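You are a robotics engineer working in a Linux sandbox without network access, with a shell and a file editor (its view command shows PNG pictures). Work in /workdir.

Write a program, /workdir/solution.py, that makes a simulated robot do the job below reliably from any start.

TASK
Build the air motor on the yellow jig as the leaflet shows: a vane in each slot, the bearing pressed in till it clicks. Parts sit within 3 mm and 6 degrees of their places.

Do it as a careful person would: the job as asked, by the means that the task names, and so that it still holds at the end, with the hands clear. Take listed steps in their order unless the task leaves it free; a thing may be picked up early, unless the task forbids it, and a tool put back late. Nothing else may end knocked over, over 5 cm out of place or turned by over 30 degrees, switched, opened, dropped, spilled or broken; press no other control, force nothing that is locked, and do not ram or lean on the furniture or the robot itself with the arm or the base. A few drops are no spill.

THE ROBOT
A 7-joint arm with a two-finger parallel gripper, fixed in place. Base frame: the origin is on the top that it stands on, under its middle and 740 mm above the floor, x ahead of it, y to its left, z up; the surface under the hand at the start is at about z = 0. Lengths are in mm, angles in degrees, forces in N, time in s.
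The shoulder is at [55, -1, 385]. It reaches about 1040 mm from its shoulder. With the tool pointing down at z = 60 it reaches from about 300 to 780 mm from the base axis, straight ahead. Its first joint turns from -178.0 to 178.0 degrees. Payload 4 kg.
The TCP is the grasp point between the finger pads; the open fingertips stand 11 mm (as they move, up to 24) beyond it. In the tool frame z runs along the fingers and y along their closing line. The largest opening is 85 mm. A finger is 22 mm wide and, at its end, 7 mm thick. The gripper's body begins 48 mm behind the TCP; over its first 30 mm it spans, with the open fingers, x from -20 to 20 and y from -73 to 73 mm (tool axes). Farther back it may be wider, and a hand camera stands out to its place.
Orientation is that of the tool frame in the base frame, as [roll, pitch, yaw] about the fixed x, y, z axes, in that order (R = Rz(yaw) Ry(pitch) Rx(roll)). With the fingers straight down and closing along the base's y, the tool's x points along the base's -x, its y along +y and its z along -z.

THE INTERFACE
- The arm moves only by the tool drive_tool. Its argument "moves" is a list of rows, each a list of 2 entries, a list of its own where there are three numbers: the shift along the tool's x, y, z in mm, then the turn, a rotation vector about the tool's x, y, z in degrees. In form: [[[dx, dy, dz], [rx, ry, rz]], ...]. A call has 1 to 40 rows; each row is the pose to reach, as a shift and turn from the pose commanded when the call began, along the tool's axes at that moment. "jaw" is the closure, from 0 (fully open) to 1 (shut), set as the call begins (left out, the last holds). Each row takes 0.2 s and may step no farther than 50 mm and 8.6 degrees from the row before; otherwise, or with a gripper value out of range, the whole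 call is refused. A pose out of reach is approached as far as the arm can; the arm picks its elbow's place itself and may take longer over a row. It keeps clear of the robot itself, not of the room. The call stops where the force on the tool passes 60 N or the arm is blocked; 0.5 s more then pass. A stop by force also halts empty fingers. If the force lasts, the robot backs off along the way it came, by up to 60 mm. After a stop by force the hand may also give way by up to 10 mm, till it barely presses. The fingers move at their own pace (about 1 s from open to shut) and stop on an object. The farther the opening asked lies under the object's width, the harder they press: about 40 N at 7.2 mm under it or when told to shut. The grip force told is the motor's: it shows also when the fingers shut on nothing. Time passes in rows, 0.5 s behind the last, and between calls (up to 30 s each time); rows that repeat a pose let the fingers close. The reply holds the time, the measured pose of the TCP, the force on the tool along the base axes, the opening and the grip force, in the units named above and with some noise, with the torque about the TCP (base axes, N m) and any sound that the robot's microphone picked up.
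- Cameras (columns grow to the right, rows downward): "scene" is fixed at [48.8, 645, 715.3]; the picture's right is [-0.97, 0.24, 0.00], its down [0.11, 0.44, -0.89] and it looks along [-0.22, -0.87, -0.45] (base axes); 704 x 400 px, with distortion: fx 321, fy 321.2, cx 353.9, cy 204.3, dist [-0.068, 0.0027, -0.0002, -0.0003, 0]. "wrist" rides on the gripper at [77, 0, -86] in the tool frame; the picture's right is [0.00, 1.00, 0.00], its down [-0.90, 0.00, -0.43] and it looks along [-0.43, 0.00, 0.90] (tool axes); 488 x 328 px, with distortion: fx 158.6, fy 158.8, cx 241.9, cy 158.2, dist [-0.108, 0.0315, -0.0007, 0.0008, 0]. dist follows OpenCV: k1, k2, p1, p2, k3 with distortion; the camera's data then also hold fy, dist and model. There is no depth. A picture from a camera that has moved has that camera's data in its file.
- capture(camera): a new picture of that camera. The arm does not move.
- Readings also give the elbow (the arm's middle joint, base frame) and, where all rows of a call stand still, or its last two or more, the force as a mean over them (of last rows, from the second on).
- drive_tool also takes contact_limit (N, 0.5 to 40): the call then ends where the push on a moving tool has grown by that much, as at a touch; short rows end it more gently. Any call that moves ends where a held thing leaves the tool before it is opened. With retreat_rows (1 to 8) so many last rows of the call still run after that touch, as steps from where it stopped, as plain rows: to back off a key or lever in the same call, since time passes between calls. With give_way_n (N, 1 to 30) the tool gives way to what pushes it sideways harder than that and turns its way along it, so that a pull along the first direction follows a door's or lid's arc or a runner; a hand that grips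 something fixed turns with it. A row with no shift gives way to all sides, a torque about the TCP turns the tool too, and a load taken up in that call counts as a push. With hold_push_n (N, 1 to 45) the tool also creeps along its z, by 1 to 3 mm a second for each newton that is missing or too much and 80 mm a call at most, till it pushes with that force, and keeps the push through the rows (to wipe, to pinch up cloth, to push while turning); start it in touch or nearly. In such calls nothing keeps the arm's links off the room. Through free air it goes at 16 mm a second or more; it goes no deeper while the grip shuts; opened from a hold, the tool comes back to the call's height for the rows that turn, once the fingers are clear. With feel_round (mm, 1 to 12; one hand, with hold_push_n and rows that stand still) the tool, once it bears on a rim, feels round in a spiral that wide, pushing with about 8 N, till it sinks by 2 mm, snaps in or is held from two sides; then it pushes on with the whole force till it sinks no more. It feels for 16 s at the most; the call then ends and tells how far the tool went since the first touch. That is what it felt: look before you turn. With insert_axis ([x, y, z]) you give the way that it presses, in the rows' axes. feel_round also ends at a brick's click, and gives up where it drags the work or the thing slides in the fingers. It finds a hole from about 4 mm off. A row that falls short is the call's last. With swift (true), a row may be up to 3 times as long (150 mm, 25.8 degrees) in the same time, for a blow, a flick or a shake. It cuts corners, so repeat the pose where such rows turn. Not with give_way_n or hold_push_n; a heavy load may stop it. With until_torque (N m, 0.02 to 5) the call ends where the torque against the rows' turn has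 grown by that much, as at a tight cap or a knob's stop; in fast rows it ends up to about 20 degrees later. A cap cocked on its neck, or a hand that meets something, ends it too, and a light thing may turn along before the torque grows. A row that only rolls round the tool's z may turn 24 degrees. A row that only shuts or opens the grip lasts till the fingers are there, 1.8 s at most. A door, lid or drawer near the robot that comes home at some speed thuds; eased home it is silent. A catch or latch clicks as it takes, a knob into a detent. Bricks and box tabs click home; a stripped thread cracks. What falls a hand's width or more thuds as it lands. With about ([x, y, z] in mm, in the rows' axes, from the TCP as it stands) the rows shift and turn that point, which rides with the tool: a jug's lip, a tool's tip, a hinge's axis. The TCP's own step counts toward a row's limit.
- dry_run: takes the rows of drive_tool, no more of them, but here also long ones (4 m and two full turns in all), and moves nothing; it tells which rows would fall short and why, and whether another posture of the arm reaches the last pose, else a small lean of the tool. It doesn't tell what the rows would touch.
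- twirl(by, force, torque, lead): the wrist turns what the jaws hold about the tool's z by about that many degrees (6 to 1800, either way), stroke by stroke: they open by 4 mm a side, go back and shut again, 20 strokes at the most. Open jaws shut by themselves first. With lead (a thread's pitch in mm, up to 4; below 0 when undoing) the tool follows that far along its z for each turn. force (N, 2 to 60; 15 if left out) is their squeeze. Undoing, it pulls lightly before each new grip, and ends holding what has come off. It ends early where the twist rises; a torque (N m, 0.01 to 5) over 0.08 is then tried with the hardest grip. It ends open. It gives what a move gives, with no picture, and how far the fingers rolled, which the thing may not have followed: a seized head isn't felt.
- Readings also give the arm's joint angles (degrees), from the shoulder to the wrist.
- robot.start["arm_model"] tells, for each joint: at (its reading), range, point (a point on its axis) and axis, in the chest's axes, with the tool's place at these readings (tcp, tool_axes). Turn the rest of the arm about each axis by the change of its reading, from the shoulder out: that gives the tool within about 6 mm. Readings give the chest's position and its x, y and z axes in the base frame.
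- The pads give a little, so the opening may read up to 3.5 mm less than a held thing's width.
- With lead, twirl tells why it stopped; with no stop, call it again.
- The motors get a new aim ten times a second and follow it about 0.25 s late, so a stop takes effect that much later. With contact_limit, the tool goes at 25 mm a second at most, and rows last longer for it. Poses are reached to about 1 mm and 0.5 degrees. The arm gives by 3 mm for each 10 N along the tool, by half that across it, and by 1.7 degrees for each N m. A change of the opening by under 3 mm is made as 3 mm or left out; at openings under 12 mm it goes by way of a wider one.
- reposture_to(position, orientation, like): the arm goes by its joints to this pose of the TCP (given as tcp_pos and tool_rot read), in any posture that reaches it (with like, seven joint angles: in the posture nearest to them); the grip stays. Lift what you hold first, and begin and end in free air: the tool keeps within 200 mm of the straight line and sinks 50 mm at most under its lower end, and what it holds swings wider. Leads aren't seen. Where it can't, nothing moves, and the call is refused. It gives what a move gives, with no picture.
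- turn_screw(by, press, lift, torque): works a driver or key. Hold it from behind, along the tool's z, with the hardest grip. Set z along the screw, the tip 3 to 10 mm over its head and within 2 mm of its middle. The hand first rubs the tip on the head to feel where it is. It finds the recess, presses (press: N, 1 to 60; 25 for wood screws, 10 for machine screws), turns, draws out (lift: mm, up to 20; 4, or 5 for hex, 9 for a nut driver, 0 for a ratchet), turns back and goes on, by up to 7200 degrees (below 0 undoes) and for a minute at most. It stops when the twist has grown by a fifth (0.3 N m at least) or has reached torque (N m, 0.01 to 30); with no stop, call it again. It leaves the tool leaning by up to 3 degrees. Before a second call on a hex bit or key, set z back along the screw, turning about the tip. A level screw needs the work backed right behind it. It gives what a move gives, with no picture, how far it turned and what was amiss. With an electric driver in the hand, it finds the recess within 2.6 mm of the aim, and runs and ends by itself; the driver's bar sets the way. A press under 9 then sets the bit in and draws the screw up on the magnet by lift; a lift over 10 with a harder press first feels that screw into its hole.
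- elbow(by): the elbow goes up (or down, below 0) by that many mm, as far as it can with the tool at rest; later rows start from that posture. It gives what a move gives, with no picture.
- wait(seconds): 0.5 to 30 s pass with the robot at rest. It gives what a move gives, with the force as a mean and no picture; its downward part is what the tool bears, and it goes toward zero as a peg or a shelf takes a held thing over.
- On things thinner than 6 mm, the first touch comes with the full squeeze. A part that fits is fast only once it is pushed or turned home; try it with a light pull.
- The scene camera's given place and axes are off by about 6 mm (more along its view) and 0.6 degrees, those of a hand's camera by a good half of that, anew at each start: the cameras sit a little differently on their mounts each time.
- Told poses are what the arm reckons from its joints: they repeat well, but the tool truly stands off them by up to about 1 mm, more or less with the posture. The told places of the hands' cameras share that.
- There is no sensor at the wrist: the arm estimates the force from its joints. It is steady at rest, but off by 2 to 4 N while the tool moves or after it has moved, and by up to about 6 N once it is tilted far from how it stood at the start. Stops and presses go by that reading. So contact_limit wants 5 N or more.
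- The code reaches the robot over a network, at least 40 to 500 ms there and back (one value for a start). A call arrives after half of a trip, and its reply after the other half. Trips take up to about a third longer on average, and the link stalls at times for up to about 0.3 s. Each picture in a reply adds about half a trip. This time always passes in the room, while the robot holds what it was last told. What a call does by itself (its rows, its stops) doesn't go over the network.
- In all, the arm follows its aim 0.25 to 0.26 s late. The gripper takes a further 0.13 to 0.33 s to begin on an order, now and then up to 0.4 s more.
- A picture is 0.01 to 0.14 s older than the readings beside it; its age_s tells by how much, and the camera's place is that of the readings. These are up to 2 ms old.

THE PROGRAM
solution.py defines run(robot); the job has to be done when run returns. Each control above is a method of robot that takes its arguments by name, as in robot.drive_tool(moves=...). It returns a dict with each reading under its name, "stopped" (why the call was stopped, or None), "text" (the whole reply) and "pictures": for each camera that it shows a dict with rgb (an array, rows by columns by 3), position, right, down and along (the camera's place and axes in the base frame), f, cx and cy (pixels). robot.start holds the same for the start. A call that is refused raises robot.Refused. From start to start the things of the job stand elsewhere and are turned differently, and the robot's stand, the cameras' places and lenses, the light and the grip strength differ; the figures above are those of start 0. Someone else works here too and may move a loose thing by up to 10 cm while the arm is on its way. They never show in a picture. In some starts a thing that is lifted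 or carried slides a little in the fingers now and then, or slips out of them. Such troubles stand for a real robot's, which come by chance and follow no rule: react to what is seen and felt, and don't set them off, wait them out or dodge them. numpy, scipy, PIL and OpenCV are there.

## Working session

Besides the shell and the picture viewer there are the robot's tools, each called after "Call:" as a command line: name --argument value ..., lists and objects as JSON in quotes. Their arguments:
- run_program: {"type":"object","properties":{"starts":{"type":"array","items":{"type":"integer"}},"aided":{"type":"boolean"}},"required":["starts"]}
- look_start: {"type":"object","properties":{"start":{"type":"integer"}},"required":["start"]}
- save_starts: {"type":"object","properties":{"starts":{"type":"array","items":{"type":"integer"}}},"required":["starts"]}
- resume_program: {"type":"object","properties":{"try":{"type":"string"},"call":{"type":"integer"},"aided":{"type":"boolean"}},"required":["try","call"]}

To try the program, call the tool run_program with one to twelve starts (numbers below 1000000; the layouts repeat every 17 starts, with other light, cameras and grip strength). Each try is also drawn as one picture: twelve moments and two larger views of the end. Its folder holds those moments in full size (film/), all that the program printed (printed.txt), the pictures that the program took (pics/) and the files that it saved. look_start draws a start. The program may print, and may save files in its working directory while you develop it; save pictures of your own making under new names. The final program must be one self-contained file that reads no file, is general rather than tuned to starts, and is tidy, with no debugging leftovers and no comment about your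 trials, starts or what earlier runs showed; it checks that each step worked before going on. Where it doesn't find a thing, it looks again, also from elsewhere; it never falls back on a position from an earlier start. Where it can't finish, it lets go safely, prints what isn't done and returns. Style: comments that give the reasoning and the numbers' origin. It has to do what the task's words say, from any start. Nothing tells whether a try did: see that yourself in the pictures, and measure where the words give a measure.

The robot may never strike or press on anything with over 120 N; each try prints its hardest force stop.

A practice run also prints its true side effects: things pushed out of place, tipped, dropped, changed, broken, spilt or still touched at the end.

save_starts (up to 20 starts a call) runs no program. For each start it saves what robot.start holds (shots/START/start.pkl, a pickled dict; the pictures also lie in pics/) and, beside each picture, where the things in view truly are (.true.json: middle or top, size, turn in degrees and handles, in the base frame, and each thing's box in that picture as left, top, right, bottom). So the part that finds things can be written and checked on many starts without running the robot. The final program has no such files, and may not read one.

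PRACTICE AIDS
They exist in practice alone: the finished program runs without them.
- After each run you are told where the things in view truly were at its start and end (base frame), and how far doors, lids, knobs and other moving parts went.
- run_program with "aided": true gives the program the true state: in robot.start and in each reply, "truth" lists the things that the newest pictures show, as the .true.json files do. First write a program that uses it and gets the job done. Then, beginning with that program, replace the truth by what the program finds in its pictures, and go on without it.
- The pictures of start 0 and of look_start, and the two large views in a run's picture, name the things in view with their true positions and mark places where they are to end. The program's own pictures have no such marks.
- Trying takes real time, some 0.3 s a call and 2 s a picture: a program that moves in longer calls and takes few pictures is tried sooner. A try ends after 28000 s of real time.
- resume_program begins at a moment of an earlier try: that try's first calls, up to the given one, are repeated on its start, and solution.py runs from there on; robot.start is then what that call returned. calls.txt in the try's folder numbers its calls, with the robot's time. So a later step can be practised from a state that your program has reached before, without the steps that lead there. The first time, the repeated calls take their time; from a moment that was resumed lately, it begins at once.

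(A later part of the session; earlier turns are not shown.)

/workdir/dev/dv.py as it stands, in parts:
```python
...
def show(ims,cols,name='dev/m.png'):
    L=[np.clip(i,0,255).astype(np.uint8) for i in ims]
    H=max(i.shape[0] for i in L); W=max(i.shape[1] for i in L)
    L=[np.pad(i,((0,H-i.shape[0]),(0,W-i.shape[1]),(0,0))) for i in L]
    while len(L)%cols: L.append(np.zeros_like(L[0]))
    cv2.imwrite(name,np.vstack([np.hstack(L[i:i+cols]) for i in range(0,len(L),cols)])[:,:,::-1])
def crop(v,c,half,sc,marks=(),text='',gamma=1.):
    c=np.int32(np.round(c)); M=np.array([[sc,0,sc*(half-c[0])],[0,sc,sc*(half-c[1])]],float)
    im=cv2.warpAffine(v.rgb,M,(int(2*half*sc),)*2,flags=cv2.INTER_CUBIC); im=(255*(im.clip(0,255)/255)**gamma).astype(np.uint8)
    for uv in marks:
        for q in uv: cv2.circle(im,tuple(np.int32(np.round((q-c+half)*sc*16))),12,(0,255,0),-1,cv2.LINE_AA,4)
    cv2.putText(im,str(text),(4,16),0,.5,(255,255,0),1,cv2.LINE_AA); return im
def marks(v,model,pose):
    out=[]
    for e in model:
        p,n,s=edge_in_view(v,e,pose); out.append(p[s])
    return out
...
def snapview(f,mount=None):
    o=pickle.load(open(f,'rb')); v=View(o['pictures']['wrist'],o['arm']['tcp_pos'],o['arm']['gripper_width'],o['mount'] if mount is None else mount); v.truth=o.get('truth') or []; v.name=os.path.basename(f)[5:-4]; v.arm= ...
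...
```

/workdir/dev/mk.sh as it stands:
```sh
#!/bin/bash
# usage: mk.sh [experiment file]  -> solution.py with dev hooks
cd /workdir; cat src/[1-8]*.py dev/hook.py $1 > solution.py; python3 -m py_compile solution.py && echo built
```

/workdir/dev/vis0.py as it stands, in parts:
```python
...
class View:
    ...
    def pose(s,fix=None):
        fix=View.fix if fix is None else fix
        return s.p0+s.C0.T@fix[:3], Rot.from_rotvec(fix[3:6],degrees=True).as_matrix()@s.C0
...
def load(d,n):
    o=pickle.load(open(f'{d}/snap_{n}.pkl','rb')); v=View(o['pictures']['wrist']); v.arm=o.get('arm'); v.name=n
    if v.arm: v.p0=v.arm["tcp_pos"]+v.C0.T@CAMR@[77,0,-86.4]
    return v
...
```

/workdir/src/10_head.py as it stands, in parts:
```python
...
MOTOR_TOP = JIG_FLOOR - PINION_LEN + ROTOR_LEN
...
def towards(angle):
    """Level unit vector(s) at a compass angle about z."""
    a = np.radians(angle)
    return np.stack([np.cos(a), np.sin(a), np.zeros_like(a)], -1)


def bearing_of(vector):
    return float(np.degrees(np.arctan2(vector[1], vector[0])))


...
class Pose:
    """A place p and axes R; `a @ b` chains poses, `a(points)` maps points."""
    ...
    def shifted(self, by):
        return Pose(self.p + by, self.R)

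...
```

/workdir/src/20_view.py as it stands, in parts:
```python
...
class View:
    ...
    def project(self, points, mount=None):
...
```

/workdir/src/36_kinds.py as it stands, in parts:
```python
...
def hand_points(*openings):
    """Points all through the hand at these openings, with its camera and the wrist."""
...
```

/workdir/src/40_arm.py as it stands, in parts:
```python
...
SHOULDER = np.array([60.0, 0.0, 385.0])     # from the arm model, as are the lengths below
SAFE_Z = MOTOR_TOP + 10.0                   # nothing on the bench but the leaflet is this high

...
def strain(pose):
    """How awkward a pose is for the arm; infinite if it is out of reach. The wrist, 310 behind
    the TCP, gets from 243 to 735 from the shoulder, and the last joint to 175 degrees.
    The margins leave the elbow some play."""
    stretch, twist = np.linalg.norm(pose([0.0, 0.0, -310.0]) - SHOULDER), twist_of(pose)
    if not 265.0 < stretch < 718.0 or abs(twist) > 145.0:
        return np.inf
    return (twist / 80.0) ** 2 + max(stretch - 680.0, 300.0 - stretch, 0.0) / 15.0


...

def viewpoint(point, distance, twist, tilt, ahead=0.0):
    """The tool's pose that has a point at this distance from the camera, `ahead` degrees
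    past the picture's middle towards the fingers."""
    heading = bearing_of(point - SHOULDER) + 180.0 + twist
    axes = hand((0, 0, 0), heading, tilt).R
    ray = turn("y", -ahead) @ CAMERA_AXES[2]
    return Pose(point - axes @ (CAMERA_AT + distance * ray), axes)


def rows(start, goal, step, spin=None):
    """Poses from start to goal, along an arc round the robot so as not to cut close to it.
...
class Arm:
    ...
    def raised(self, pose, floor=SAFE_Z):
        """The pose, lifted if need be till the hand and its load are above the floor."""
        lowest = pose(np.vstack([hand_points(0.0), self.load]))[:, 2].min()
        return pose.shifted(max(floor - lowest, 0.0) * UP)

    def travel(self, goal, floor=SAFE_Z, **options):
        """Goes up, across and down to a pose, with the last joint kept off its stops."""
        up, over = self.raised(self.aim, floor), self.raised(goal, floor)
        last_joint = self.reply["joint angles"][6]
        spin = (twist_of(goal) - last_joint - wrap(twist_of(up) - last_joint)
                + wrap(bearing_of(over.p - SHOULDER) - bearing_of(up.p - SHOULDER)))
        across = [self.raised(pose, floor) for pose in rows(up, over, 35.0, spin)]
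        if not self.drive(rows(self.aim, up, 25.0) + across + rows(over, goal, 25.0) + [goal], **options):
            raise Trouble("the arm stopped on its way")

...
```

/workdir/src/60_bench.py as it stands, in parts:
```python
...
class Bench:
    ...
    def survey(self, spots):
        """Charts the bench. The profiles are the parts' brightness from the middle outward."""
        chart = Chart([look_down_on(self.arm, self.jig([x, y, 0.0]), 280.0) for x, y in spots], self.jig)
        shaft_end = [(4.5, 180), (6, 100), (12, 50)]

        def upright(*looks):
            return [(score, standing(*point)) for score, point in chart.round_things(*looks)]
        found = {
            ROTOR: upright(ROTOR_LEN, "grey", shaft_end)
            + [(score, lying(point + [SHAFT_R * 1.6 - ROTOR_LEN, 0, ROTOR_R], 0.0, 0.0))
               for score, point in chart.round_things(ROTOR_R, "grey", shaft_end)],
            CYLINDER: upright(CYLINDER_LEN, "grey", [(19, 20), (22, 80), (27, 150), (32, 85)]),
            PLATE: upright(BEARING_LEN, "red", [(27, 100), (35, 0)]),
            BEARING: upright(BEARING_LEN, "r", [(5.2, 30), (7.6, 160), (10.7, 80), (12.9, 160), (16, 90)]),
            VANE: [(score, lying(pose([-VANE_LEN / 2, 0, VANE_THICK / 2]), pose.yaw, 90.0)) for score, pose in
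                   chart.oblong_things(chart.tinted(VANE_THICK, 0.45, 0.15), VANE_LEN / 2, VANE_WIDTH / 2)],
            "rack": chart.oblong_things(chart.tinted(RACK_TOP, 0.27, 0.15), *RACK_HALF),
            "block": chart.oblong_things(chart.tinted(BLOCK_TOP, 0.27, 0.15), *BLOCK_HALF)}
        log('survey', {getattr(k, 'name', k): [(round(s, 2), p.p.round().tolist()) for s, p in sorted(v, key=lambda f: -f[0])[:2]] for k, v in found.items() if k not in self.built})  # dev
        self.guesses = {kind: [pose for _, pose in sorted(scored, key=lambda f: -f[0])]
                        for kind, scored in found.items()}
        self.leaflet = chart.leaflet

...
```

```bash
        return fit_standing(views, kind.edges, pose.at_height(0.0))
    return pose, share


def measure_lying(views, kind, guess):
    if kind is ROTOR:           # only the place of its bright shaft is known
        anchor, directions, rolls = ROTOR_LEN - 8.0, range(0, 360, 6), range(0, 60, 15)
    else:                       # either end may be its top: take the one towards the robot
        anchor, rolls = VANE_LEN / 2, (90.0,)
        directions = bearing_of(SHOULDER - guess.p) + np.arange(-90, 90, 6)
    point = guess(anchor * UP)
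    poses = [lying(point - anchor * towards(a), a, roll) for a in directions for roll in rolls]
    pose, _ = scan(views, kind.side_edges, poses, 6.0, 2.0, span=1.5)
    pose, _ = fit_free(views, kind.side_edges, pose, kind.length / 2, (3, 3, 5), (3, 3, 10 * (kind is ROTOR) + 0.1))
    roll = bearing_of([-pose.R[2, 0], pose.R[2, 1]])
    level = lying(pose.p, bearing_of(pose.R[:, 2]), roll).at_height(guess.p[2])
    return fit_standing(views, kind.side_edges, level, spin=5.0)
E
cat > src/70_job.py <<'E'


# ---------------------------------------------------------------- handling

def crowding(pose, grip, solids):
    """The cost of a hand pose for the little room round it; infinite if there is none."""
    room = gap(pose(hand_points(grip.width, grip.opening)), solids)
    return np.inf if room < 2.0 else 0.7 * max(10.0 - room, 0.0)


def plan(kind, pose, goals, solids):
    """The best grip on a part for bringing it to one of the goals, and that goal; or None."""
    options = []
    for grip in grips_on(kind, pose):
        cost = grip.cost + strain(pose @ grip.pose)
        if np.isfinite(cost):
            options += [(cost + strain(goal @ grip.pose), grip, goal) for goal in goals]
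    best, least, at_pick = None, np.inf, {}
    for cost, grip, goal in sorted(options, key=lambda option: option[0]):
        if cost >= least:       # crowding, which is slow to work out, can only add to it
            break
        if id(grip) not in at_pick:
            at_pick[id(grip)] = crowding(pose @ grip.pose, grip, solids)
        cost += at_pick[id(grip)]
        if cost < least:
            cost += crowding(goal @ grip.pose, grip, solids)
        if cost < least:
            best, least = (grip, goal), cost
    if best: log('plan', kind.name, 'cost %.1f' % least, 'w', best[0].width, best[0].opening, [(round(twist_of(p @ best[0].pose)), round(heading_and_tilt(p @ best[0].pose)[1]), round(gap((p @ best[0].pose)(hand_points(best[0].width, best[0].opening)), solids), 1)) for p in (pose, best[1])])  # dev
    return best


class Fitter:
    """Takes parts from the bench and puts them into the motor."""

    def __init__(self, arm):
        self.arm = arm
        self.bench = Bench(arm)
        self.kind = self.grip = self.held = None    # held: the part's pose in the tool frame

    def holding(self):
        return self.held is not None and abs(self.arm.opening - self.grip.width) < 2.5

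    def check_hold(self):
        if not self.holding():
            raise Trouble("the %s is not in the fingers" % self.kind.name)

    def hold_as(self, held):
        radius = self.kind.sections[0][0]
        self.held = held
        self.arm.load = held(corners((-radius, -radius, 0.0), (radius, radius, self.kind.length)))

    def take(self, kind, pose, grip):
        arm, goal = self.arm, pose @ grip.pose
        self.kind, self.grip = kind, grip
        arm.travel(arm.raised(goal), jaw=closure(grip.opening))
        if kind is VANE and is_lying(pose):
            goal = goal.shifted(-1.5 * UP)      # so low a thing is only caught with the tips on the bench
        left = arm.lower(goal)
        log('take: left %.1f' % left, 'err', arm.pose.p - goal.p, 'F', arm.reply['wrist_force'])  # dev
        if left > 2.5:
            raise Trouble("the fingers met something on the way to the " + kind.name)
        arm.jaws(0.0)
        held = arm.pose.inverse() @ pose
        # The fingers have pushed the part to their middle.
        self.hold_as(held.shifted([0.0, -held(kind.length / 2 * UP)[1], 0.0]))
        log('  shut', arm.opening)  # dev
        self.check_hold()
        self.look_at_hold(first=True)

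    def look_at_hold(self, first=False):
        """Measures the part in the fingers, where it may have been pushed or have slid."""
        view = self.arm.look()
        tool, kind = self.arm.pose, self.kind
        expected = tool @ self.held
        edges = kind.edges_for(expected)
        if first:       # it still stands on the bench
            pose, _ = scan([view], edges, [expected], 3.0, 0.5)
            pose, share = fit_standing([view], edges, pose, spin=3.0)
        else:
            pose, _ = scan([view], edges, [expected], 8.0, 0.5, axes=np.array([UP, 0.1 * tool.R[:, 1]]))
            pose, share = fit_free([view], edges, pose, kind.length, (0.7, 0.7, 2.0), (1.0, 1.0, 2.0))
        log('  hold', 'first' if first else 'hover', 'share %.2f' % share, 'shift', tool.R.T @ (pose.p - expected.p), 'turn', Rotation.from_matrix(tool.R.T @ pose.R @ expected.R.T @ tool.R).as_rotvec(degrees=True), truth(view, kind, expected))  # dev
        view.meta(kind.name, expected)  # dev
        if share > 0.6 and first and kind is not VANE:
            self.hold_as(tool.inverse() @ pose)

    def carry(self, goal):
        """Brings the held part over a goal, and checks that it came along."""
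        self.arm.travel(self.arm.raised(goal @ self.held.inverse()))
        self.check_hold()

    def let_go(self):
        arm = self.arm
        if self.holding():
            self.bench.guesses[self.kind] = [arm.pose @ self.held]
        self.held, arm.load = None, np.zeros((0, 3))
        arm.jaws(self.grip.opening)
        arm.move(arm.raised(arm.aim))

    def set_down(self, goal):
        self.carry(goal)
        self.arm.lower(goal.shifted(-2.0 * UP) @ self.held.inverse())
        self.let_go()

    def set_in(self, goal):
        """Lowers the part to its goal. Where it comes to bear on a rim, the hand feels round."""
        arm, kind = self.arm, self.kind
        self.carry(goal)
        self.look_at_hold()
        for attempt, spin in enumerate((0.0, 2.5, -2.5)):
            target = goal @ standing(0, 0, -1.5, spin) @ self.held.inverse()
            arm.move(target.at_height(arm.aim.p[2]))
            left = arm.lower(target) - 1.5
            log('set_in', kind.name, attempt, 'left %.1f' % left, 'err', (arm.pose.p - target.p)[:2], 'F', arm.reply['wrist_force'])  # dev
            for _ in range(2):
                if left > 2.5 and self.holding():
                    arm.feel_round(3.0, 8.0)
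                    before, left = left, arm.pose.p[2] - target.p[2] - 1.5
                    log('  left %.1f' % left, 'err', (arm.pose.p - target.p)[:2])  # dev
                    if before - left < 2.0:
                        break
            self.check_hold()
            if left < 2.5:
                return self.let_go()
            arm.lift(4.0)
        raise Trouble("the %s doesn't go in" % kind.name)

    def resting_poses(self, kind, pose):
        """The part as it lies or stands now, but turned every way on a free spot."""
        middle = pose(kind.length / 2 * UP)
        spot = self.bench.free_spot(middle)
        height = min(kind.sections[0][0], middle[2]) if is_lying(pose) else kind.length / 2
        return [standing(spot[0], spot[1], height, angle) @ pose.shifted(-middle) for angle in range(0, 360, 30)]

    def bring(self, kind, pose, goals):
        """Puts a part in at one of the goals. If no grip serves both for taking it and for
        that, it is only moved to where one does."""
        solids = self.bench.solids(without=pose)
        direct = plan(kind, pose, goals, solids)
        way = direct or plan(kind, pose, [rest for rest in self.resting_poses(kind, pose)
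                                          if plan(kind, rest, goals, solids)], solids)
        if not way:
            raise Trouble("there is no room to take hold of the " + kind.name)
        grip, goal = way
        try:
            self.take(kind, pose, grip)
            if direct:
                self.set_in(goal)
            else:
                self.set_down(goal)
        except Trouble:
            if self.holding():
                self.set_down(pose)
            else:
                self.let_go()
            raise

    # ------------------------------------------------------------ the leaflet's steps

    def is_home(self, kind, pose):
        off = self.bench.jig.inverse() @ pose
        return (np.hypot(*off.p[:2]) < 2.0 and off.p[2] < kind.release + 2.5 and off.p[2] > kind.home - 3.0
                and not is_lying(pose) and (kind.period < 360 or abs(wrap(off.yaw)) < 5.0))

    def fit_part(self, kind):
        """Brings a round part to the jig, until close pictures show it in its place."""
        bench = self.bench
        goals = [bench.jig @ standing(0, 0, kind.release, yaw) for yaw in range(0, 360, kind.period)]
        for _ in range(8):
            pose = bench.locate(kind)
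            if self.is_home(kind, pose):
                bench.built[kind] = standing(*bench.jig(kind.home * UP), pose.yaw)
                return
            try:
                self.bring(kind, pose, goals)
            except Trouble as trouble:
                print("trying again:", trouble)
        raise Trouble("the %s won't go into its place" % kind.name)

    def empty_slots(self):
        """Looks into the motor, where the rotor may have turned, and gives for each empty
        slot the pose of a vane that is started in it."""
        bench = self.bench
        rotor = bench.built[ROTOR]
        views = bench.views_of(rotor(ROTOR_FACE * UP))
        poses = [standing(*rotor.p, rotor.yaw + d) for d in range(-30, 30, 4)]
        rotor, share = fit_standing(views, ROTOR_EDGES, scan(views, ROTOR_EDGES, poses, 1.5, 0.75)[0])
        slots, warmth = [], []
        for yaw in rotor.yaw + np.arange(0.0, 360.0, 60.0):
            out = towards(yaw)
            points = rotor(ROTOR_FACE * UP) + np.outer(np.linspace(11, 17, 7), out)
            warmth.append(np.nanmean([view.values("warm", points) / (view.values("r", points) + 20) for view in views]))
            # Midway between the slot's root and the bore's wall, but no more than 1.5 off the root.
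            wall = BORE_R + BORE_SHIFT * out @ bench.jig.R[:, 1]
            slots.append(standing(*rotor.p + min((7.5 + wall) / 2, 14.0) * out, yaw).at_height(VANE.release))
        log('motor', (bench.jig.inverse() @ rotor).p, 'yaw %.1f' % wrap(rotor.yaw - bench.jig.yaw, 60), 'share %.2f' % share, np.array(warmth))  # dev
        bench.built[ROTOR] = standing(*bench.built[ROTOR].p, rotor.yaw)
        return [slot for slot, warm in zip(slots, warmth) if warm < 0.2]

    def fit_vanes(self):
        bench = self.bench
        for _ in range(14):
            slots = self.empty_slots()
            if not slots:
                return
            goals = [slot @ standing(0, 0, 0, yaw) for slot in slots for yaw in (0, 180)]
            try:
                if len(bench.racked) < len(slots):      # one has gone astray
                    bench.guesses[VANE] = []
                    pose = bench.locate(VANE)
                else:
                    rack = bench.locate("rack")
                    k = min(bench.racked, key=lambda k: apart((rack @ RACK_SLOTS[k]).p, SHOULDER))
                    pose = rack @ RACK_SLOTS[k]
                    bench.racked.remove(k)
                self.bring(VANE, pose, goals)
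            except Trouble as trouble:
                print("trying again:", trouble)
        raise Trouble("not all six vanes are in")

    def press_bearing(self):
        """Presses with a fingertip on either side of the shaft, till the bearing clicks."""
        arm, opening = self.arm, 15.0
        top = self.bench.jig((MOTOR_FACE + PLATE_LEN + tip_reach(opening)) * UP)
        for twist in (0.0, 90.0, -45.0):
            home = hand(top, bearing_of(top - SHOULDER) + 180.0 + twist)
            arm.travel(arm.raised(home), jaw=closure(opening))
            left = arm.lower(home.shifted(-UP))
            log('press: touch %.1f' % (left - 1), 'err', (arm.pose.p - home.p)[:2])  # dev
            clicked = self.push(home)
            arm.move(arm.raised(home))
            if clicked:
                return
        raise Trouble("the bearing doesn't click")

    def push(self, home):
        """The arm gives about 1 mm for 2 N, so aiming lower and lower raises the force slowly."""
        arm = self.arm
        for _ in range(20):
            step = arm.aim.inverse() @ home.at_height(arm.aim.p[2] - 2.0)
            arm.note(arm.robot.drive_tool(moves=[[step.p.tolist(), [0, 0, 0]]] * 3))
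            arm.aim = arm.pose if arm.reply["stopped"] else arm.aim.shifted(arm.aim.R @ step.p)
            log('  push', arm.pose.p - home.p, arm.reply['wrist_force'], arm.reply.get('heard', ''))  # dev
            if "snap" in str(arm.reply.get("heard")):
                return True
            if arm.reply["stopped"] or abs(arm.reply["wrist_force"][2]) > 53.0:
                break
        return False


def run(robot):
    arm = Arm(robot)
    todo = ["rotor", "cylinder", "vanes", "end plate", "bearing", "pressing the bearing in"]
    try:
        fitter = Fitter(arm)
        for step in (lambda: fitter.fit_part(ROTOR), lambda: fitter.fit_part(CYLINDER), fitter.fit_vanes,
                     lambda: fitter.fit_part(PLATE), lambda: fitter.fit_part(BEARING), fitter.press_bearing):
            step()
            todo.pop(0)
        print("The motor is built.")
    except (Trouble, robot.Refused) as trouble:
        print("Stopped: %s. Not done: %s." % (trouble, ", ".join(todo)))
    arm.move(arm.raised(arm.aim, 200.0), jaw=0.0)
E
sed -i 's/^from functools import lru_cache/from dataclasses import dataclass\nfrom functools import lru_cache/' src/10_head.py
cat > dev/hook.py <<'E'


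# ---- dev hooks
import pickle as _pk, time as _time, sys as _sys
np.set_printoptions(suppress=True, linewidth=200, precision=1)
_N = [0]; _LOG = []
def log(*a):
    with open('log.txt', 'a') as f: print('[%d]' % _N[0], *a, file=f)
_print = print
def print(*a, **k):
    _print(*a, **k)
    if 'file' not in k: log('PRINT', *a)
_NAMES = {'rotor': 'slotted rotor', 'cylinder': 'motor cylinder', 'end plate': 'end plate', 'bearing': 'rotor bearing', 'vane': 'fibre vane'}
def truth(view, kind, pose):
    T = [t for t in view.truth or [] if t['name'] == _NAMES[kind.name]]
    if not T: return ''
    c = pose(kind.length / 2 * UP)
    t = min(T, key=lambda t: np.linalg.norm(c - t['centre']))
    return '| true-est %s yaw %.0f tilt %s' % (t['centre'] - c, wrap(t['yaw'] - pose.yaw, kind.period), t['tilt'])
def _look(self, name=None):
    o = self.robot.capture(camera="wrist")
    picture = o["pictures"]["wrist"]
    _N[0] += 1
    if name is None:
        f = _sys._getframe(1); names = []
        while f is not None and f.f_code.co_name != 'run' and len(names) < 2:
            if not f.f_code.co_name.startswith('<'): names.append(f.f_code.co_name)
            f = f.f_back
        name = '%03d_' % _N[0] + '-'.join(names)
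    o['arm'] = {k: v for k, v in self.reply.items() if k != 'pictures'}; o['mount'] = self.mount
    _pk.dump(o, open(f'snap_{name}.pkl', 'wb'))
    v = View(picture, self.pose.p, self.opening, self.mount); v.name = name; v.truth = o.get('truth')
    def meta(kind, pose):
        o['meta'] = (kind, pose.p, pose.R); _pk.dump(o, open(f'snap_{name}.pkl', 'wb'))
    v.meta = meta
    return v
Arm.look = _look
_note = Arm.note
def _note2(self, reply):
    _note(self, reply)
    if reply.get('heard'): log('  HEARD', reply['heard'], 't', reply['clock'])
Arm.note = _note2
def st(a, tag=''):
    r = a.reply
    log(tag, 'p', a.pose.p, 'err', a.pose.p - a.aim.p, 'F', r.get('mean force', r['wrist_force']), 'w', r['gripper_width'], r['grasp_force'], 't', r['clock'], (r['stopped'] or '')[:60])
E
python3 - <<'E'
p='/workdir/dev/dv.py'; s=open(p).read()
if 'def log' not in s:
    s+="\ndef log(*a): print(*a)\ndef truth(*a): return ''\n"
open(p,'w').write(s)
E
cat > dev/t16.py <<'E'
exec(open('dev/dv.py').read())
class A:
    load=np.zeros((0,3)); raised=Arm.raised
for n in range(17):
    d=Data(n); b=Bench.__new__(Bench); b.arm=A(); b.jig=d.jig; b.built={}; b.racked=list(range(6))
    P=lambda k,z=None: standing(*d.T[NAME[k]]['centre'][:2],max(d.T[NAME[k]]['foot_top_z'][0],0),d.T[NAME[k]]['yaw'])
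    b.guesses={ROTOR:[P('R')],CYLINDER:[P('C')],PLATE:[P('E')],BEARING:[P('B')],'rack':[P('V')],'block':[P('K')]}
    if n==9: b.guesses[ROTOR]=[lying(np.array([590,-279,17.7])-38*towards(-34),-34,10)]
    L=d.T['leaflet']; b.leaflet=standing(*L['centre'][:2],0,L['yaw'])@Pose([0,-96,0])
    f=Fitter.__new__(Fitter); f.bench=b
    o=f'{n:2d} '; t0=time.time()
    def log(*a):
        global o; o+=f'{a[1][:3]} {a[2][5:]} w{a[4]:.0f} {a[6]} '.replace('np.float64','').replace('(','').replace(')','').replace(', ','/')
    def go(kind,pose,goals):
        global o,log
        s=b.solids(without=pose); r=plan(kind,pose,goals,s)
        if not r:
            o+='DETOUR '; l=log; log=lambda *a:0
            G=[q for q in f.resting_poses(kind,pose) if plan(kind,q,goals,s)]; log=l
            r=plan(kind,pose,G,s); o+=f'({len(G)}) ' if r else 'NONE '
        return r
    for kind in (ROTOR,CYLINDER,VANE,PLATE,BEARING):
        if kind is VANE:
            slots=[b.jig@standing(*(13*towards(a)+71*UP),a) for a in range(0,360,60)]
            for k in sorted(range(6),key=lambda k:apart((P('V')@RACK_SLOTS[k]).p,SHOULDER)):
                b.racked.remove(k); l=log
                if len(slots)>1: log=lambda *a:0
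                r=go(VANE,P('V')@RACK_SLOTS[k],[s@standing(0,0,0,y) for s in slots for y in (0,180)]); log=l
                slots=[s for s in slots if apart(s.p,r[1].p)>1]
            continue
        go(kind,b.guesses[kind][0],[b.jig@standing(0,0,kind.release,y) for y in range(0,360,kind.period)])
        b.built[kind]=b.jig.at_height(kind.home)
    print(o,f'{time.time()-t0:.1f}s')
E
python3 dev/t16.py
```

```text
 0 rot 0.7 w35 [-20/0/40.1/63/0/10.7] cyl 2.4 w54 [-79/0/57.7/78/0/9.3] van 4.6 w10 [-8/20/112.0/79/20/24.0] end 0.7 w33 [-20/0/12.6/63/0/11.4] bea 4.5 w26 [-3/0/32.0/3/0/4.0]  1.9s
 1 rot 0.6 w35 [-29/0/52.7/55/0/10.7] cyl 0.8 w54 [24/0/29.8/25/0/9.1] van 2.6 w10 [13/20/112.0/71/20/24.0] end 2.6 w33 [-85/0/72.0/85/0/11.4] bea 4.2 w26 [-6/0/14.6/-5/0/4.0]  1.5s
 2 rot 0.6 w35 [-18/0/10.6/60/0/10.7] cyl 2.7 w54 [11/-10/23.0/-105/-10/9.3] van 1.4 w10 [-13/10/112.0/76/10/24.0] end 1.2 w33 [-65/0/53.4/60/0/11.4] bea 4.7 w26 [17/10/16.5/15/10/4.0]  1.3s
 3 rot 1.1 w35 [16/-10/32.1/65/-10/14.6] cyl 1.0 w54 [-25/0/45.1/50/0/9.3] van 5.1 w10 [-18/30/112.0/81/30/24.0] end 0.8 w33 [-29/0/63.0/65/0/11.4] bea 4.4 w26 [-34/0/15.0/5/0/4.0]  1.9s
 4 rot 0.4 w35 [6/0/48.6/49/0/10.7] cyl 1.2 w54 [-44/0/65.3/49/0/9.3] van 0.8 w10 [-27/0/112.0/65/0/24.0] end 0.4 w33 [20/0/32.8/49/0/11.4] bea 4.4 w26 [31/0/13.5/4/0/4.0]  2.0s
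 5 rot 0.6 w35 [-2/0/51.7/63/0/10.7] cyl 1.4 w54 [42/0/27.2/-57/0/9.1] van 2.8 w10 [16/20/112.0/79/20/24.0] end 1.5 w33 [45/0/68.9/-87/0/11.4] bea 4.2 w26 [10/0/32.0/3/0/4.0]  1.9s
 6 rot 0.3 w35 [10/0/35.2/42/0/10.7] cyl 1.7 w54 [-69/0/45.2/57/0/9.3] van 0.6 w10 [-2/0/112.0/-64/0/24.0] end 2.4 w33 [15/0/12.8/-123/0/11.4] bea 4.2 w26 [-3/0/32.0/12/0/4.0]  2.2s
 7 rot 0.8 w35 [30/0/43.6/63/0/10.7] cyl 1.9 w54 [60/0/91.8/-72/0/9.3] van 4.2 w10 [15/20/112.0/79/20/24.0] end 2.3 w33 [-80/0/72.0/93/0/11.4] bea 4.2 w26 [-9/0/31.2/3/0/4.0]  2.3s
 8 rot 1.3 w35 [-11/-10/55.9/59/-10/14.6] cyl 5.9 w54 [20/-20/58.3/-134/-20/9.3] van 0.9 w10 [-6/0/112.0/75/0/24.0] end 1.3 w33 [-67/0/21.5/60/0/11.4] bea 4.2 w26 [6/0/28.1/0/0/4.0]  1.8s
 9 rot 3.6 w35 [-6/-15/37.3/94/75/8.1] cyl 1.3 w54 [25/0/21.2/-63/0/9.1] van 2.7 w10 [24/20/112.0/73/20/24.0] end 1.6 w33 [-44/0/13.3/-93/0/11.4] bea 4.6 w26 [-5/10/32.0/-3/10/4.0]  1.4s
10 rot 0.5 w35 [-22/0/13.5/53/0/10.7] cyl 1.9 w54 [-67/0/17.3/68/0/9.3] van 0.8 w10 [19/0/112.0/69/0/24.0] end 1.5 w33 [-20/0/44.0/-97/0/11.4] bea 4.7 w26 [3/10/32.0/8/10/4.0]  1.4s
11 rot 0.7 w35 [-1/0/59.1/69/0/10.7] cyl 1.2 w54 [12/-10/97.2/39/-10/9.3] van 1.6 w10 [1/10/112.0/85/10/24.0] end 5.4 w33 [-54/20/72.0/115/20/11.4] bea 4.2 w26 [0/0/32.0/-6/0/4.0]  2.1s
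12 rot 0.6 w35 [-8/0/111.5/62/0/10.7] cyl 1.3 w54 [-54/0/48.0/47/0/9.3] van 2.7 w10 [4/20/112.0/78/20/24.0] end 0.7 w33 [-21/0/34.5/62/0/11.4] bea 4.2 w26 [-9/0/32.0/2/0/4.0]  2.2s
13 rot 0.9 w35 [24/-10/32.0/49/-10/14.6] cyl 1.3 w54 [-46/0/78.6/34/0/9.3] van 0.7 w10 [6/0/112.0/65/0/24.0] end 0.9 w33 [55/0/72.0/49/0/11.4] bea 5.8 w26 [0/10/32.0/4/10/4.0]  1.0s
14 rot 0.5 w35 [-10/0/66.9/55/0/10.7] cyl 2.8 w54 [-86/0/21.5/85/0/9.3] van 0.8 w10 [-19/0/112.0/71/0/24.0] end 7.6 w33 [-22/30/72.0/116/30/9.4] bea 4.7 w26 [1/10/32.0/10/10/4.0]  1.0s
15 rot 0.9 w35 [-17/0/51.8/-72/0/10.7] cyl 1.6 w54 [60/0/51.6/-57/0/9.3] van 1.2 w10 [0/0/112.0/-87/0/24.0] end 4.0 w33 [-10/20/72.0/63/20/11.4] bea 4.2 w26 [-11/0/15.4/3/0/4.0]  1.9s
16 rot 0.4 w35 [-1/0/48.5/52/0/10.7] cyl 0.8 w54 [-21/0/42.4/37/0/9.3] van 2.5 w10 [-8/20/112.0/68/20/24.0] end 1.7 w33 [-30/0/72.0/-98/0/11.4] bea 4.2 w26 [6/0/32.0/7/0/4.0]  1.7s
```

```bash
cd /workdir; python3 - <<'E'
p='src/40_arm.py'; s=open(p).read()
s=s.replace('''    The margins leave the elbow some play."""''','''    The margins leave the elbow some play. Leaning by over 56 degrees, the forearm would
    come down among the things on the bench."""''')
s=s.replace("if not 265.0 < stretch < 718.0 or abs(twist) > 145.0:","if not 265.0 < stretch < 718.0 or abs(twist) > 145.0 or pose.R[2, 2] > -0.55:")
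open(p,'w').write(s)
E
dev/mk.sh
```

```text
built
```

Call:
run_program --starts '[0]' --aided true

```text
start 0: the program ran to its end; ended at 348 s after 171 calls; force stops 0; side effects: none; picture: runs/014_start0/film.png
truly, at the start (base frame, mm): slotted rotor middle [591.0, -326.0, 38.0], turned -67.0 degrees; motor cylinder middle [387.0, -353.0, 19.0], turned 144.0 degrees; end plate middle [528.0, -187.0, 8.0], turned -117.0 degrees; rotor bearing middle [443.0, -565.0, 4.0], turned -164.0 degrees
truly, at the end (base frame, mm): slotted rotor middle [453.0, -254.0, 58.0], turned 15.0 degrees; motor cylinder middle [453.0, -254.0, 61.0], turned -45.0 degrees; fibre vane middle [552.0, -405.0, 25.0], turned 41.0 degrees; fibre vane middle [576.0, -432.0, 25.0], turned 41.0 degrees; fibre vane middle [600.0, -459.0, 25.0], turned 41.0 degrees; fibre vane middle [624.0, -486.0, 25.0], turned 41.0 degrees; fibre vane middle [648.0, -513.0, 25.0], turned 41.0 degrees; fibre vane middle [672.0, -540.0, 25.0], turned 41.0 degrees; end plate middle [528.0, -187.0, 8.0], turned -117.0 degrees; rotor bearing middle [443.0, -565.0, 4.0], turned -164.0 degrees; vane rack middle [612.0, -472.0, 10.0], turned -49.0 degrees; leaflet middle [705.0, -115.0, 133.0], turned -41.0 degrees
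trying again: the arm stopped on its way
trying again: the arm stopped on its way
trying again: the arm stopped on its way
trying again: the arm stopped on its way
trying again: the arm stopped on its way
trying again: the arm stopped on its way
trying again: the arm stopped on its way
trying again: the arm stopped on its way
trying again: the arm stopped on its way
trying again: the arm stopped on its way
trying again: the arm stopped on its way
trying again: the arm stopped on its way
trying again: the arm stopped on its way
trying again: the arm stopped on its way
Stopped: not all six vanes are in. Not done: vanes, end plate, bearing, pressing the bearing in.
```

```bash
cd /workdir; head -40 runs/014_start0/log.txt | cut -c1-330
```

```text
[9] jig [ 452.5 -254.3    0. ] 135.0 mount [-4.6 -1.6  8.2  0.  -0.2 -0.3] share 0.92
[17] survey {'rotor': [(0.77, [590.0, -325.0, 0.0]), (0.65, [466.0, -55.0, 0.0])], 'cylinder': [(0.84, [386.0, -355.0, 0.0]), (0.4, [592.0, -327.0, 0.0])], 'end plate': [(0.87, [528.0, -187.0, 0.0]), (0.44, [498.0, -268.0, 0.0])], 'bearing': [(0.5, [443.0, -565.0, 0.0]), (0.27, [446.0, -262.0, 0.0])], 'vane': [(0.32, [592.0, -47
[19] measure rotor [ 590.7 -326.1   -0. ] 53.0 share 0.83  | true-est [0.3 0.1 0. ] yaw -0 tilt 0
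[19] plan rotor cost 0.7 w 35.4 56 [(-20, 0, np.float64(38.1)), (63, 0, np.float64(10.7))]
[19] take: left 0.0 err [ 0.4 -0.4  0. ] F [-0.4, 0.2, 0.3]
[19]   shut 36.1
[20]   hold first share 0.75 shift [-0.2  0.4  0. ] turn [ 0.  -0.   0.3] | true-est [0.2 0.1 0. ] yaw -0 tilt 0
[21]   hold hover share 0.81 shift [ 0.7 -0.4 -0.4] turn [-0.1  0.3 -0.6] | true-est [0.3 0.8 0. ] yaw 0 tilt 0
[21] set_in rotor 0 left 0.1 err [ 0.1 -0.8] F [-2.4, -1.8, 3.1]
[23] measure rotor [ 452.2 -254.    19.2] 15.3 share 0.87  | true-est [0.8 0.  0.8] yaw -0 tilt 0
[25] measure cylinder [ 386.5 -353.3   -0. ] 143.7 share 0.93  | true-est [0.5 0.3 0. ] yaw 0 tilt 0
[25] plan cylinder cost 2.4 w 54 74 [(-79, 0, np.float64(58.4)), (78, 0, np.float64(9.3))]
[25] take: left 0.0 err [ 0.2 -0.2  0. ] F [-2.1, -0.3, -0.1]
[25]   shut 54.1
[26]   hold first share 0.75 shift [-0.3  0.3 -0. ] turn [ 0.   0.  -0.4] | true-est [0.3 0.5 0. ] yaw 0 tilt 0
[27]   hold hover share 0.85 shift [-0.3 -0.1 -0.6] turn [ 0.  -0.9  0.2] | true-est [-0.4  0.2 -0.2] yaw 0 tilt 0
[27] set_in cylinder 0 left -0.1 err [ 0.6 -0.1] F [-1.4, -1.8, -0.7]
[29] measure cylinder [ 452.3 -254.4   42.3] -44.4 share 0.88  | true-est [ 0.7  0.4 -0.3] yaw -1 tilt 0
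[31] motor [-0.1 -0.2 20. ] yaw 0.0 share 0.87 [-0.5 -0.3 -0.2 -0.5 -0.4 -0.5]
[32]   short: [-11.9 -21.8   1.9]  [-39.2, 85.0, -33.1, 3.6, 38.0, 88.6, -60.1] 
[32] PRINT trying again: the arm stopped on its way
[34] motor [-0.  -0.1 20. ] yaw 0.1 share 0.90 [-0.5 -0.3 -0.3 -0.5 -0.4 -0.5]
[35]   short: [-13.  -21.8   2.5]  [-39.0, 84.9, -26.9, 3.4, 32.0, 88.6, -59.7] 
[35] PRINT trying again: the arm stopped on its way
[37] motor [-0.1 -0.1 20. ] yaw -0.3 share 0.87 [-0.5 -0.3 -0.2 -0.5 -0.4 -0.4]
[38]   short: [-12.5 -21.9   1.2]  [-39.1, 84.7, -26.0, 3.6, 30.9, 88.6, -59.9] 
[38] PRINT trying again: the arm stopped on its way
[40] motor [-0.  0. 20.] yaw -0.4 share 0.91 [-0.5 -0.3 -0.3 -0.5 -0.4 -0.4]
[41]   short: [-12.1 -21.4   2.3]  [-39.0, 85.1, -25.2, 2.7, 30.0, 89.1, -59.1] 
[41] PRINT trying again: the arm stopped on its way
[43] motor [-0.1 -0.2 20. ] yaw 0.0 share 0.87 [-0.4 -0.3 -0.3 -0.5 -0.5 -0.5]
[44]   short: [-12.2 -22.1   2.4]  [-38.8, 85.5, -23.6, 1.6, 28.5, 89.6, -59.0] 
[44] PRINT trying again: the arm stopped on its way
[46] motor [-0.1 -0.2 20. ] yaw 0.2 share 0.91 [-0.5 -0.3 -0.2 -0.5 -0.4 -0.5]
[47]   short: [-12.4 -21.3   2.1]  [-38.6, 85.6, -23.8, 1.3, 28.9, 89.9, -59.2] 
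[47] PRINT trying again: the arm stopped on its way
[49] motor [-0.2  0.  20. ] yaw -0.1 share 0.90 [-0.4 -0.3 -0.2 -0.5 -0.3 -0.4]
[50]   short: [-12.4 -22.5   1.6]  [-38.9, 85.1, -22.4, 2.3, 27.2, 89.2, -59.1] 
[50] PRINT trying again: the arm stopped on its way
[52] motor [ 0.  -0.2 20. ] yaw 0.2 share 0.88 [-0.5 -0.3 -0.2 -0.4 -0.4 -0.4]
```

```bash
cd /workdir; python3 - <<'E'
p='src/40_arm.py'; s=open(p).read()
s=s.replace('''def viewpoint(''','''def drawn_in(pose):
    """The pose, moved towards or away from the robot if the wrist is too far or too near."""
    wrist = pose(WRIST) - SHOULDER
    level = np.sqrt(max(np.clip(np.linalg.norm(wrist), 260.0, 724.0) ** 2 - wrist[2] ** 2, 0.0))
    return pose.shifted((level - np.hypot(*wrist[:2])) * towards(bearing_of(wrist)))


def viewpoint(''')
s=s.replace("SAFE_Z = MOTOR_TOP","WRIST = np.array([0.0, 0.0, -310.0])        # in the tool frame\nSAFE_Z = MOTOR_TOP")
s=s.replace("pose([0.0, 0.0, -310.0]) - SHOULDER), twist_of","pose(WRIST) - SHOULDER), twist_of")
s=s.replace('''The wrist, 310 behind
    the TCP, gets from 243 to 735 from the shoulder, and the last joint to 175 degrees.
    The margins leave the elbow some play. Leaning by over 56 degrees, the forearm would
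    come down among the things on the bench."""''','''The wrist gets from
    243 to 735 from the shoulder, and the last joint to 175 degrees; the margins leave the elbow
    some play. Leaning by over 56 degrees, the forearm would come down among the things."""''')
s=s.replace("across = [self.raised(pose, floor) for pose in rows(up, over, 35.0, spin)]","across = [drawn_in(self.raised(pose, floor)) for pose in rows(up, over, 30.0, spin)]")
s=s.replace("rows(over, goal, 25.0) + [goal]","rows(across[-1], goal, 25.0) + [goal]")
open(p,'w').write(s)
p='src/60_bench.py'; s=open(p).read()
s=s.replace("(round(s, 2), p.p.round().tolist()) for s, p in sorted(v, key=lambda f: -f[0])[:2]]","round(s, 2) for s, p in sorted(v, key=lambda f: -f[0])[:2]]")
open(p,'w').write(s)
p='src/70_job.py'; s=open(p).read()
s=s.replace("round(gap((p @ best[0].pose)(hand_points(best[0].width, best[0].opening)), solids), 1))","round(gap((p @ best[0].pose)(hand_points(best[0].width, best[0].opening)), solids)))")
open(p,'w').write(s)
E
dev/mk.sh
```

```text
built
```

Call:
run_program --starts '[0]' --aided true

```text
start 0: the program ran to its end; ended at 509 s after 248 calls; force stops 0; side effects: none; picture: runs/015_start0/film.png
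truly, at the start (base frame, mm): slotted rotor middle [591.0, -326.0, 38.0], turned -67.0 degrees; motor cylinder middle [387.0, -353.0, 19.0], turned 144.0 degrees; end plate middle [528.0, -187.0, 8.0], turned -117.0 degrees; rotor bearing middle [443.0, -565.0, 4.0], turned -164.0 degrees
truly, at the end (base frame, mm): slotted rotor middle [453.0, -255.0, 58.0], turned 14.0 degrees; motor cylinder middle [452.0, -255.0, 61.0], turned -45.0 degrees; end plate middle [453.0, -254.0, 88.0], turned -45.0 degrees; rotor bearing middle [453.0, -254.0, 92.0], turned -128.0 degrees; rotor block middle [354.0, -71.0, 15.0], turned -45.0 degrees; leaflet middle [705.0, -115.0, 133.0], turned -41.0 degrees; vane rack middle [611.0, -472.0, 10.0], turned -49.0 degrees
trying again: the arm stopped on its way
The motor is built.
```

```bash
cd /workdir; tail -n +18 runs/015_start0/log.txt | head -120 | cut -c1-200
```

```text
[27]   short: [-0.2  0.1 -1.2] stopped in row 15: the force on the tool changed by as much as was asked; the commanded po [-65.7, 65.8, -56.4, 101.2, 68.3, 54.9, 23.0] 
[27] set_in cylinder 0 left -0.3 err [-0.  -0.2] F [0.5, 0.8, -1.0]
[29] measure cylinder [ 452.3 -254.5   42.4] -45.5 share 0.82  | true-est [-0.3  0.5 -0.4] yaw 1 tilt 0
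[31] motor [ 0.2  0.2 20. ] yaw 0.2 share 0.91 [-0.4 -0.3 -0.2 -0.5 -0.3 -0.4]
[33] measure rack [ 611.9 -472.     0. ] 131.4 share 0.93
[33] plan vane cost 0.1 w 10.0 26 [(-9, 0, 24), (17, 0, 24)]
[33] take: left 0.3 err [-0.9 -0.7  0.3] F [-0.9, -0.7, 0.6]
[33]   shut 9.9
[34]   hold first share 0.07 shift [-0.3  0.1  0. ] turn [-0.  -0.   0.8] | true-est [-0.1 -0.2 -0. ] yaw -0 tilt 1
[35]   hold hover share 0.37 shift [ 0.1 -0.1 -1.1] turn [0.6 0.2 0. ] | true-est [ 0.8 -0.4 -0.3] yaw -0 tilt 1
[35] set_in vane 0 left -1.9 err [ 0.2 -0.3] F [-1.3, -0.3, 1.4]
[37] motor [ 0.5  0.1 20. ] yaw -1.2 share 0.87 [-0.4  0.3 -0.2 -0.4 -0.4 -0.5]
[38]   short: [-0.1 -1.  -2.5]  [-47.4, 79.3, -34.4, 23.9, 34.5, 80.9, -126.7] 
[38] PRINT trying again: the arm stopped on its way
[40] motor [ 0.4  0.1 20. ] yaw -0.9 share 0.84 [-0.4  0.3 -0.1 -0.5 -0.4 -0.3]
[42] measure rack [ 612.1 -472.1    0. ] 131.4 share 0.94
[42] plan vane cost 0.1 w 10.0 26 [(-9, 0, 23), (19, 0, 24)]
[42]   short: [-1.8  0.3  1.8]  [-56.0, 81.0, -55.7, 47.2, 58.8, 72.4, -32.0] 
[42] take: left -1.8 err [-1.4  1.2 -1.8] F [-1.1, 0.4, 0.8]
[42]   shut 9.9
[43]   hold first share 0.00 shift [-3.9  0.6 -0. ] turn [ 0.  0. -0.] | true-est [ 0.3 -0.7 -0. ] yaw -0 tilt 2
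[44]   hold hover share 0.53 shift [ 0.4 -0.5 -1.6] turn [0.1 0.5 0.2] | true-est [ 0.7 -0.7 -0.3] yaw -0 tilt 1
[44] set_in vane 0 left -1.3 err [ 0.4 -0.5] F [-0.6, -1.0, -0.7]
[46] motor [ 0.4 -0.1 20. ] yaw -0.7 share 0.77 [-0.4  0.3 -0.2 -0.5  0.5 -0.4]
[48] measure rack [ 611.7 -471.9    0. ] 131.3 share 0.95
[48] plan vane cost 0.7 w 10.0 26 [(-8, 10, 24), (-42, 10, 24)]
[48] take: left -0.1 err [ 0.4 -0.1 -0.1] F [-1.2, -0.3, 0.4]
[48]   shut 9.9
[49]   hold first share 0.33 shift [5.3 0.2 0.9] turn [ 0.2 -0.  -1.3] | true-est [-0.1 -0.8 -0. ] yaw -0 tilt 1
[50]   hold hover share 0.50 shift [-1.7 -0.3  3. ] turn [-0.3 -1.8 -0. ] | true-est [-0.1 -0.4  0.2] yaw 0 tilt 1
[50] set_in vane 0 left -1.5 err [ 0.2 -0.5] F [-1.2, -0.9, 1.1]
[52] motor [ 1.  -0.3 20. ] yaw 2.4 share 0.69 [-0.5  0.2 -0.1  0.4  0.5 -0.3]
[54] measure rack [ 611.8 -472.     0. ] 131.3 share 0.94
[54] plan vane cost 1.2 w 10.0 26 [(-8, 10, 24), (-41, 10, 24)]
[54] take: left 0.3 err [ 0.7 -0.2  0.3] F [-1.5, -1.1, 0.2]
[54]   shut 9.9
[55]   hold first share 0.39 shift [5.  0.7 0.9] turn [-0.1  0.   0.3] | true-est [-0.1  0.1 -0. ] yaw -0 tilt 1
[56]   hold hover share 0.37 shift [ 0.1  0.8 -0.5] turn [-0.6 -0.3  1.2] | true-est [-0.7  0.5 -0.2] yaw 0 tilt 1
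[56] set_in vane 0 left -0.8 err [ 0.6 -0.1] F [-3.5, 1.5, 0.0]
[58] motor [ 0.8 -0.4 20. ] yaw 1.5 share 0.65 [ 0.4  0.3 -0.1  0.4  0.5 -0.3]
[60] measure rack [ 611.6 -471.5    0. ] 131.3 share 0.97
[60] plan vane cost 2.8 w 10.0 26 [(-8, 20, 19), (80, 20, 24)]
[60] take: left -0.3 err [ 0.7 -0.5 -0.3] F [-0.4, -0.3, 0.6]
[60]   shut 9.9
[61]   hold first share 0.16 shift [-2.6 -2.3 -0.9] turn [ 0.2 -0.  -0.5] | true-est [ 0.6 -0.1 -0. ] yaw -0 tilt 1
[62]   hold hover share 0.33 shift [ 1.3 -0.1 -1.7] turn [-0.1  0.9  0.2] | true-est [ 0.8  0.3 -0. ] yaw 0 tilt 1
[62] set_in vane 0 left -1.1 err [ 0.7 -0.2] F [-1.3, 0.2, 1.1]
[64] motor [ 0.8 -0.2 20. ] yaw 1.6 share 0.59 [ 0.4  0.3  0.3  0.4  0.5 -0.3]
[66] measure rack [ 611.8 -471.6    0. ] 131.3 share 0.94
[66] plan vane cost 4.6 w 10.0 26 [(-7, 20, 112), (80, 20, 24)]
[66] take: left 0.3 err [ 1.  -0.2  0.3] F [-1.4, 0.0, -0.5]
[66]   shut 9.9
[67]   hold first share 0.17 shift [-3.4 -1.3 -1.2] turn [-0.2  0.   0.4] | true-est [-0.6 -0.1 -0. ] yaw -0 tilt 2
[68]   hold hover share 0.33 shift [-3.8  0.2  5.8] turn [ 0.4 -2.4 -0.9] | true-est [-0.1 -0.1  0.1] yaw 0 tilt 2
[68]   short: [ 3.8  0.8 -8.1] stopped in row 8: the force on the tool changed by as much as was asked; the commanded pos [-83.7, 72.2, -72.9, 98.8, 59.6, 55.6, 43.7] 
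[68] set_in vane 0 left 7.4 err [1.1 0. ] F [-0.8, 0.6, 1.4]
[68]   short: [-6.8  1.2 17.3]  [-82.0, 73.2, -70.0, 96.8, 58.1, 55.2, 49.9] 
[68]   felt: ['the tool went since the first touch: [0.8, -0.2, -0.3]']
[68]   left -11.2 err [ 1.7 -1.1]
[68]   short: [ 0.5 -1.1  4.3]  [-82.6, 71.5, -70.8, 97.8, 57.2, 54.8, 48.7] 
[70] motor [-0.2 -1.3 20. ] yaw -0.7 share 0.50 [0.2 0.2 0.4 0.4 0.4 0.4]
[72] measure end plate [ 528.7 -187.4    0. ] -117.4 share 0.85  | true-est [-0.7  0.4  0.5] yaw 0 tilt 0
[72] plan end plate cost 0.7 w 32.8 46 [(-21, 0, 13), (63, 0, 11)]
[72] take: left 0.7 err [-0.4  0.8  0.7] F [-0.4, -1.2, 1.7]
[72]   shut 32.9
[73]   hold first share 0.79 shift [-0.4  0.1  0. ] turn [0.  0.  0.1] | true-est [0.1 0.1 0.5] yaw 0 tilt 0
[74]   hold hover share 0.71 shift [-1.  -0.1  1.2] turn [-0.3 -1.   0.5] | true-est [ 0.3  0.4 -0.1] yaw 0 tilt 0
[74] set_in end plate 0 left 0.2 err [ 0.1 -0.1] F [-2.2, -0.3, 3.2]
[76] measure end plate [ 452.3 -254.    79.7] -45.9 share 0.80  | true-est [0.7 0.  0.8] yaw 1 tilt 0
[78] measure bearing [ 442.9 -564.7    0. ] 11.3 share 0.83  | true-est [ 0.1 -0.3 -0. ] yaw 5 tilt 0
[78] plan bearing cost 4.5 w 26 40 [(-8, 0, 32), (3, 0, 4)]
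[78] take: left -0.9 err [ 0.9  0.7 -0.9] F [-2.4, 0.6, 1.6]
[78]   shut 26.0
[79]   hold first share 0.93 shift [-0.3  0.1  0. ] turn [-0.  0. -0.] | true-est [ 0.   0.1 -0. ] yaw 5 tilt 0
[80]   hold hover share 1.00 shift [-0.2  0.   0.2] turn [ 0.3 -0.7 -0. ] | true-est [ 0.6 -0.2  0.4] yaw 5 tilt 0
[80] set_in bearing 0 left 0.6 err [ 0.4 -0. ] F [-3.2, 1.0, 4.2]
[82] measure bearing [ 453.  -254.7   89. ] 23.0 share 0.97  | true-est [-0.  -0.3  0. ] yaw -1 tilt 0
[82]   short: [ 0.  -0.6 -2.6] stopped in row 4: the force on the tool changed by as much as was asked; the commanded pos [-58.6, 52.3, -41.5, 100.6, 46.5, 46.1, -39.0] 
[82] press: touch 1.6 err [0.3 0.5]
[82]   push [0.6 0.4 1.5] [-1.1, -0.4, 4.2] 
[82]   push [0.6 0.3 1.4] [-1.3, 0.0, 8.0] 
[82]   push [0.6 0.3 1.4] [-2.4, 0.6, 12.1] 
[82]   push [0.6 0.3 1.3] [-3.7, 1.2, 16.4] 
[82]   HEARD snap t 506.4
[82]   push [0.5 0.2 0.4] [-4.3, 1.9, 18.6] snap
[82] PRINT The motor is built.
```

```bash
cd /workdir; cat > dev/t17.py <<'E'
exec(open('dev/dv.py').read())
d=sys.argv[1]; ims=[]
for f in sorted(glob.glob(d+'/snap_*look_at_hold*.pkl')):
    o=pickle.load(open(f,'rb'))
    if o['meta'][0]!='vane': continue
    v=snapview(f); p=Pose(*o['meta'][1:])
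    ims.append(crop(v,v.project(p([0,0,20])),26,4.4,marks(v,VANE_EDGES,p) if len(sys.argv)>2 else (),v.name[:3],.7))
for f in sorted(glob.glob(d+'/snap_*empty_slots*.pkl'))[-12:]:
    v=snapview(f); ims.append(crop(v,v.project(np.array([452.5,-254.3,80])),32,3.57,(),v.name[:3]))
show(ims,6)
E
python3 dev/t17.py runs/015_start0
```

```text
(no output)
```

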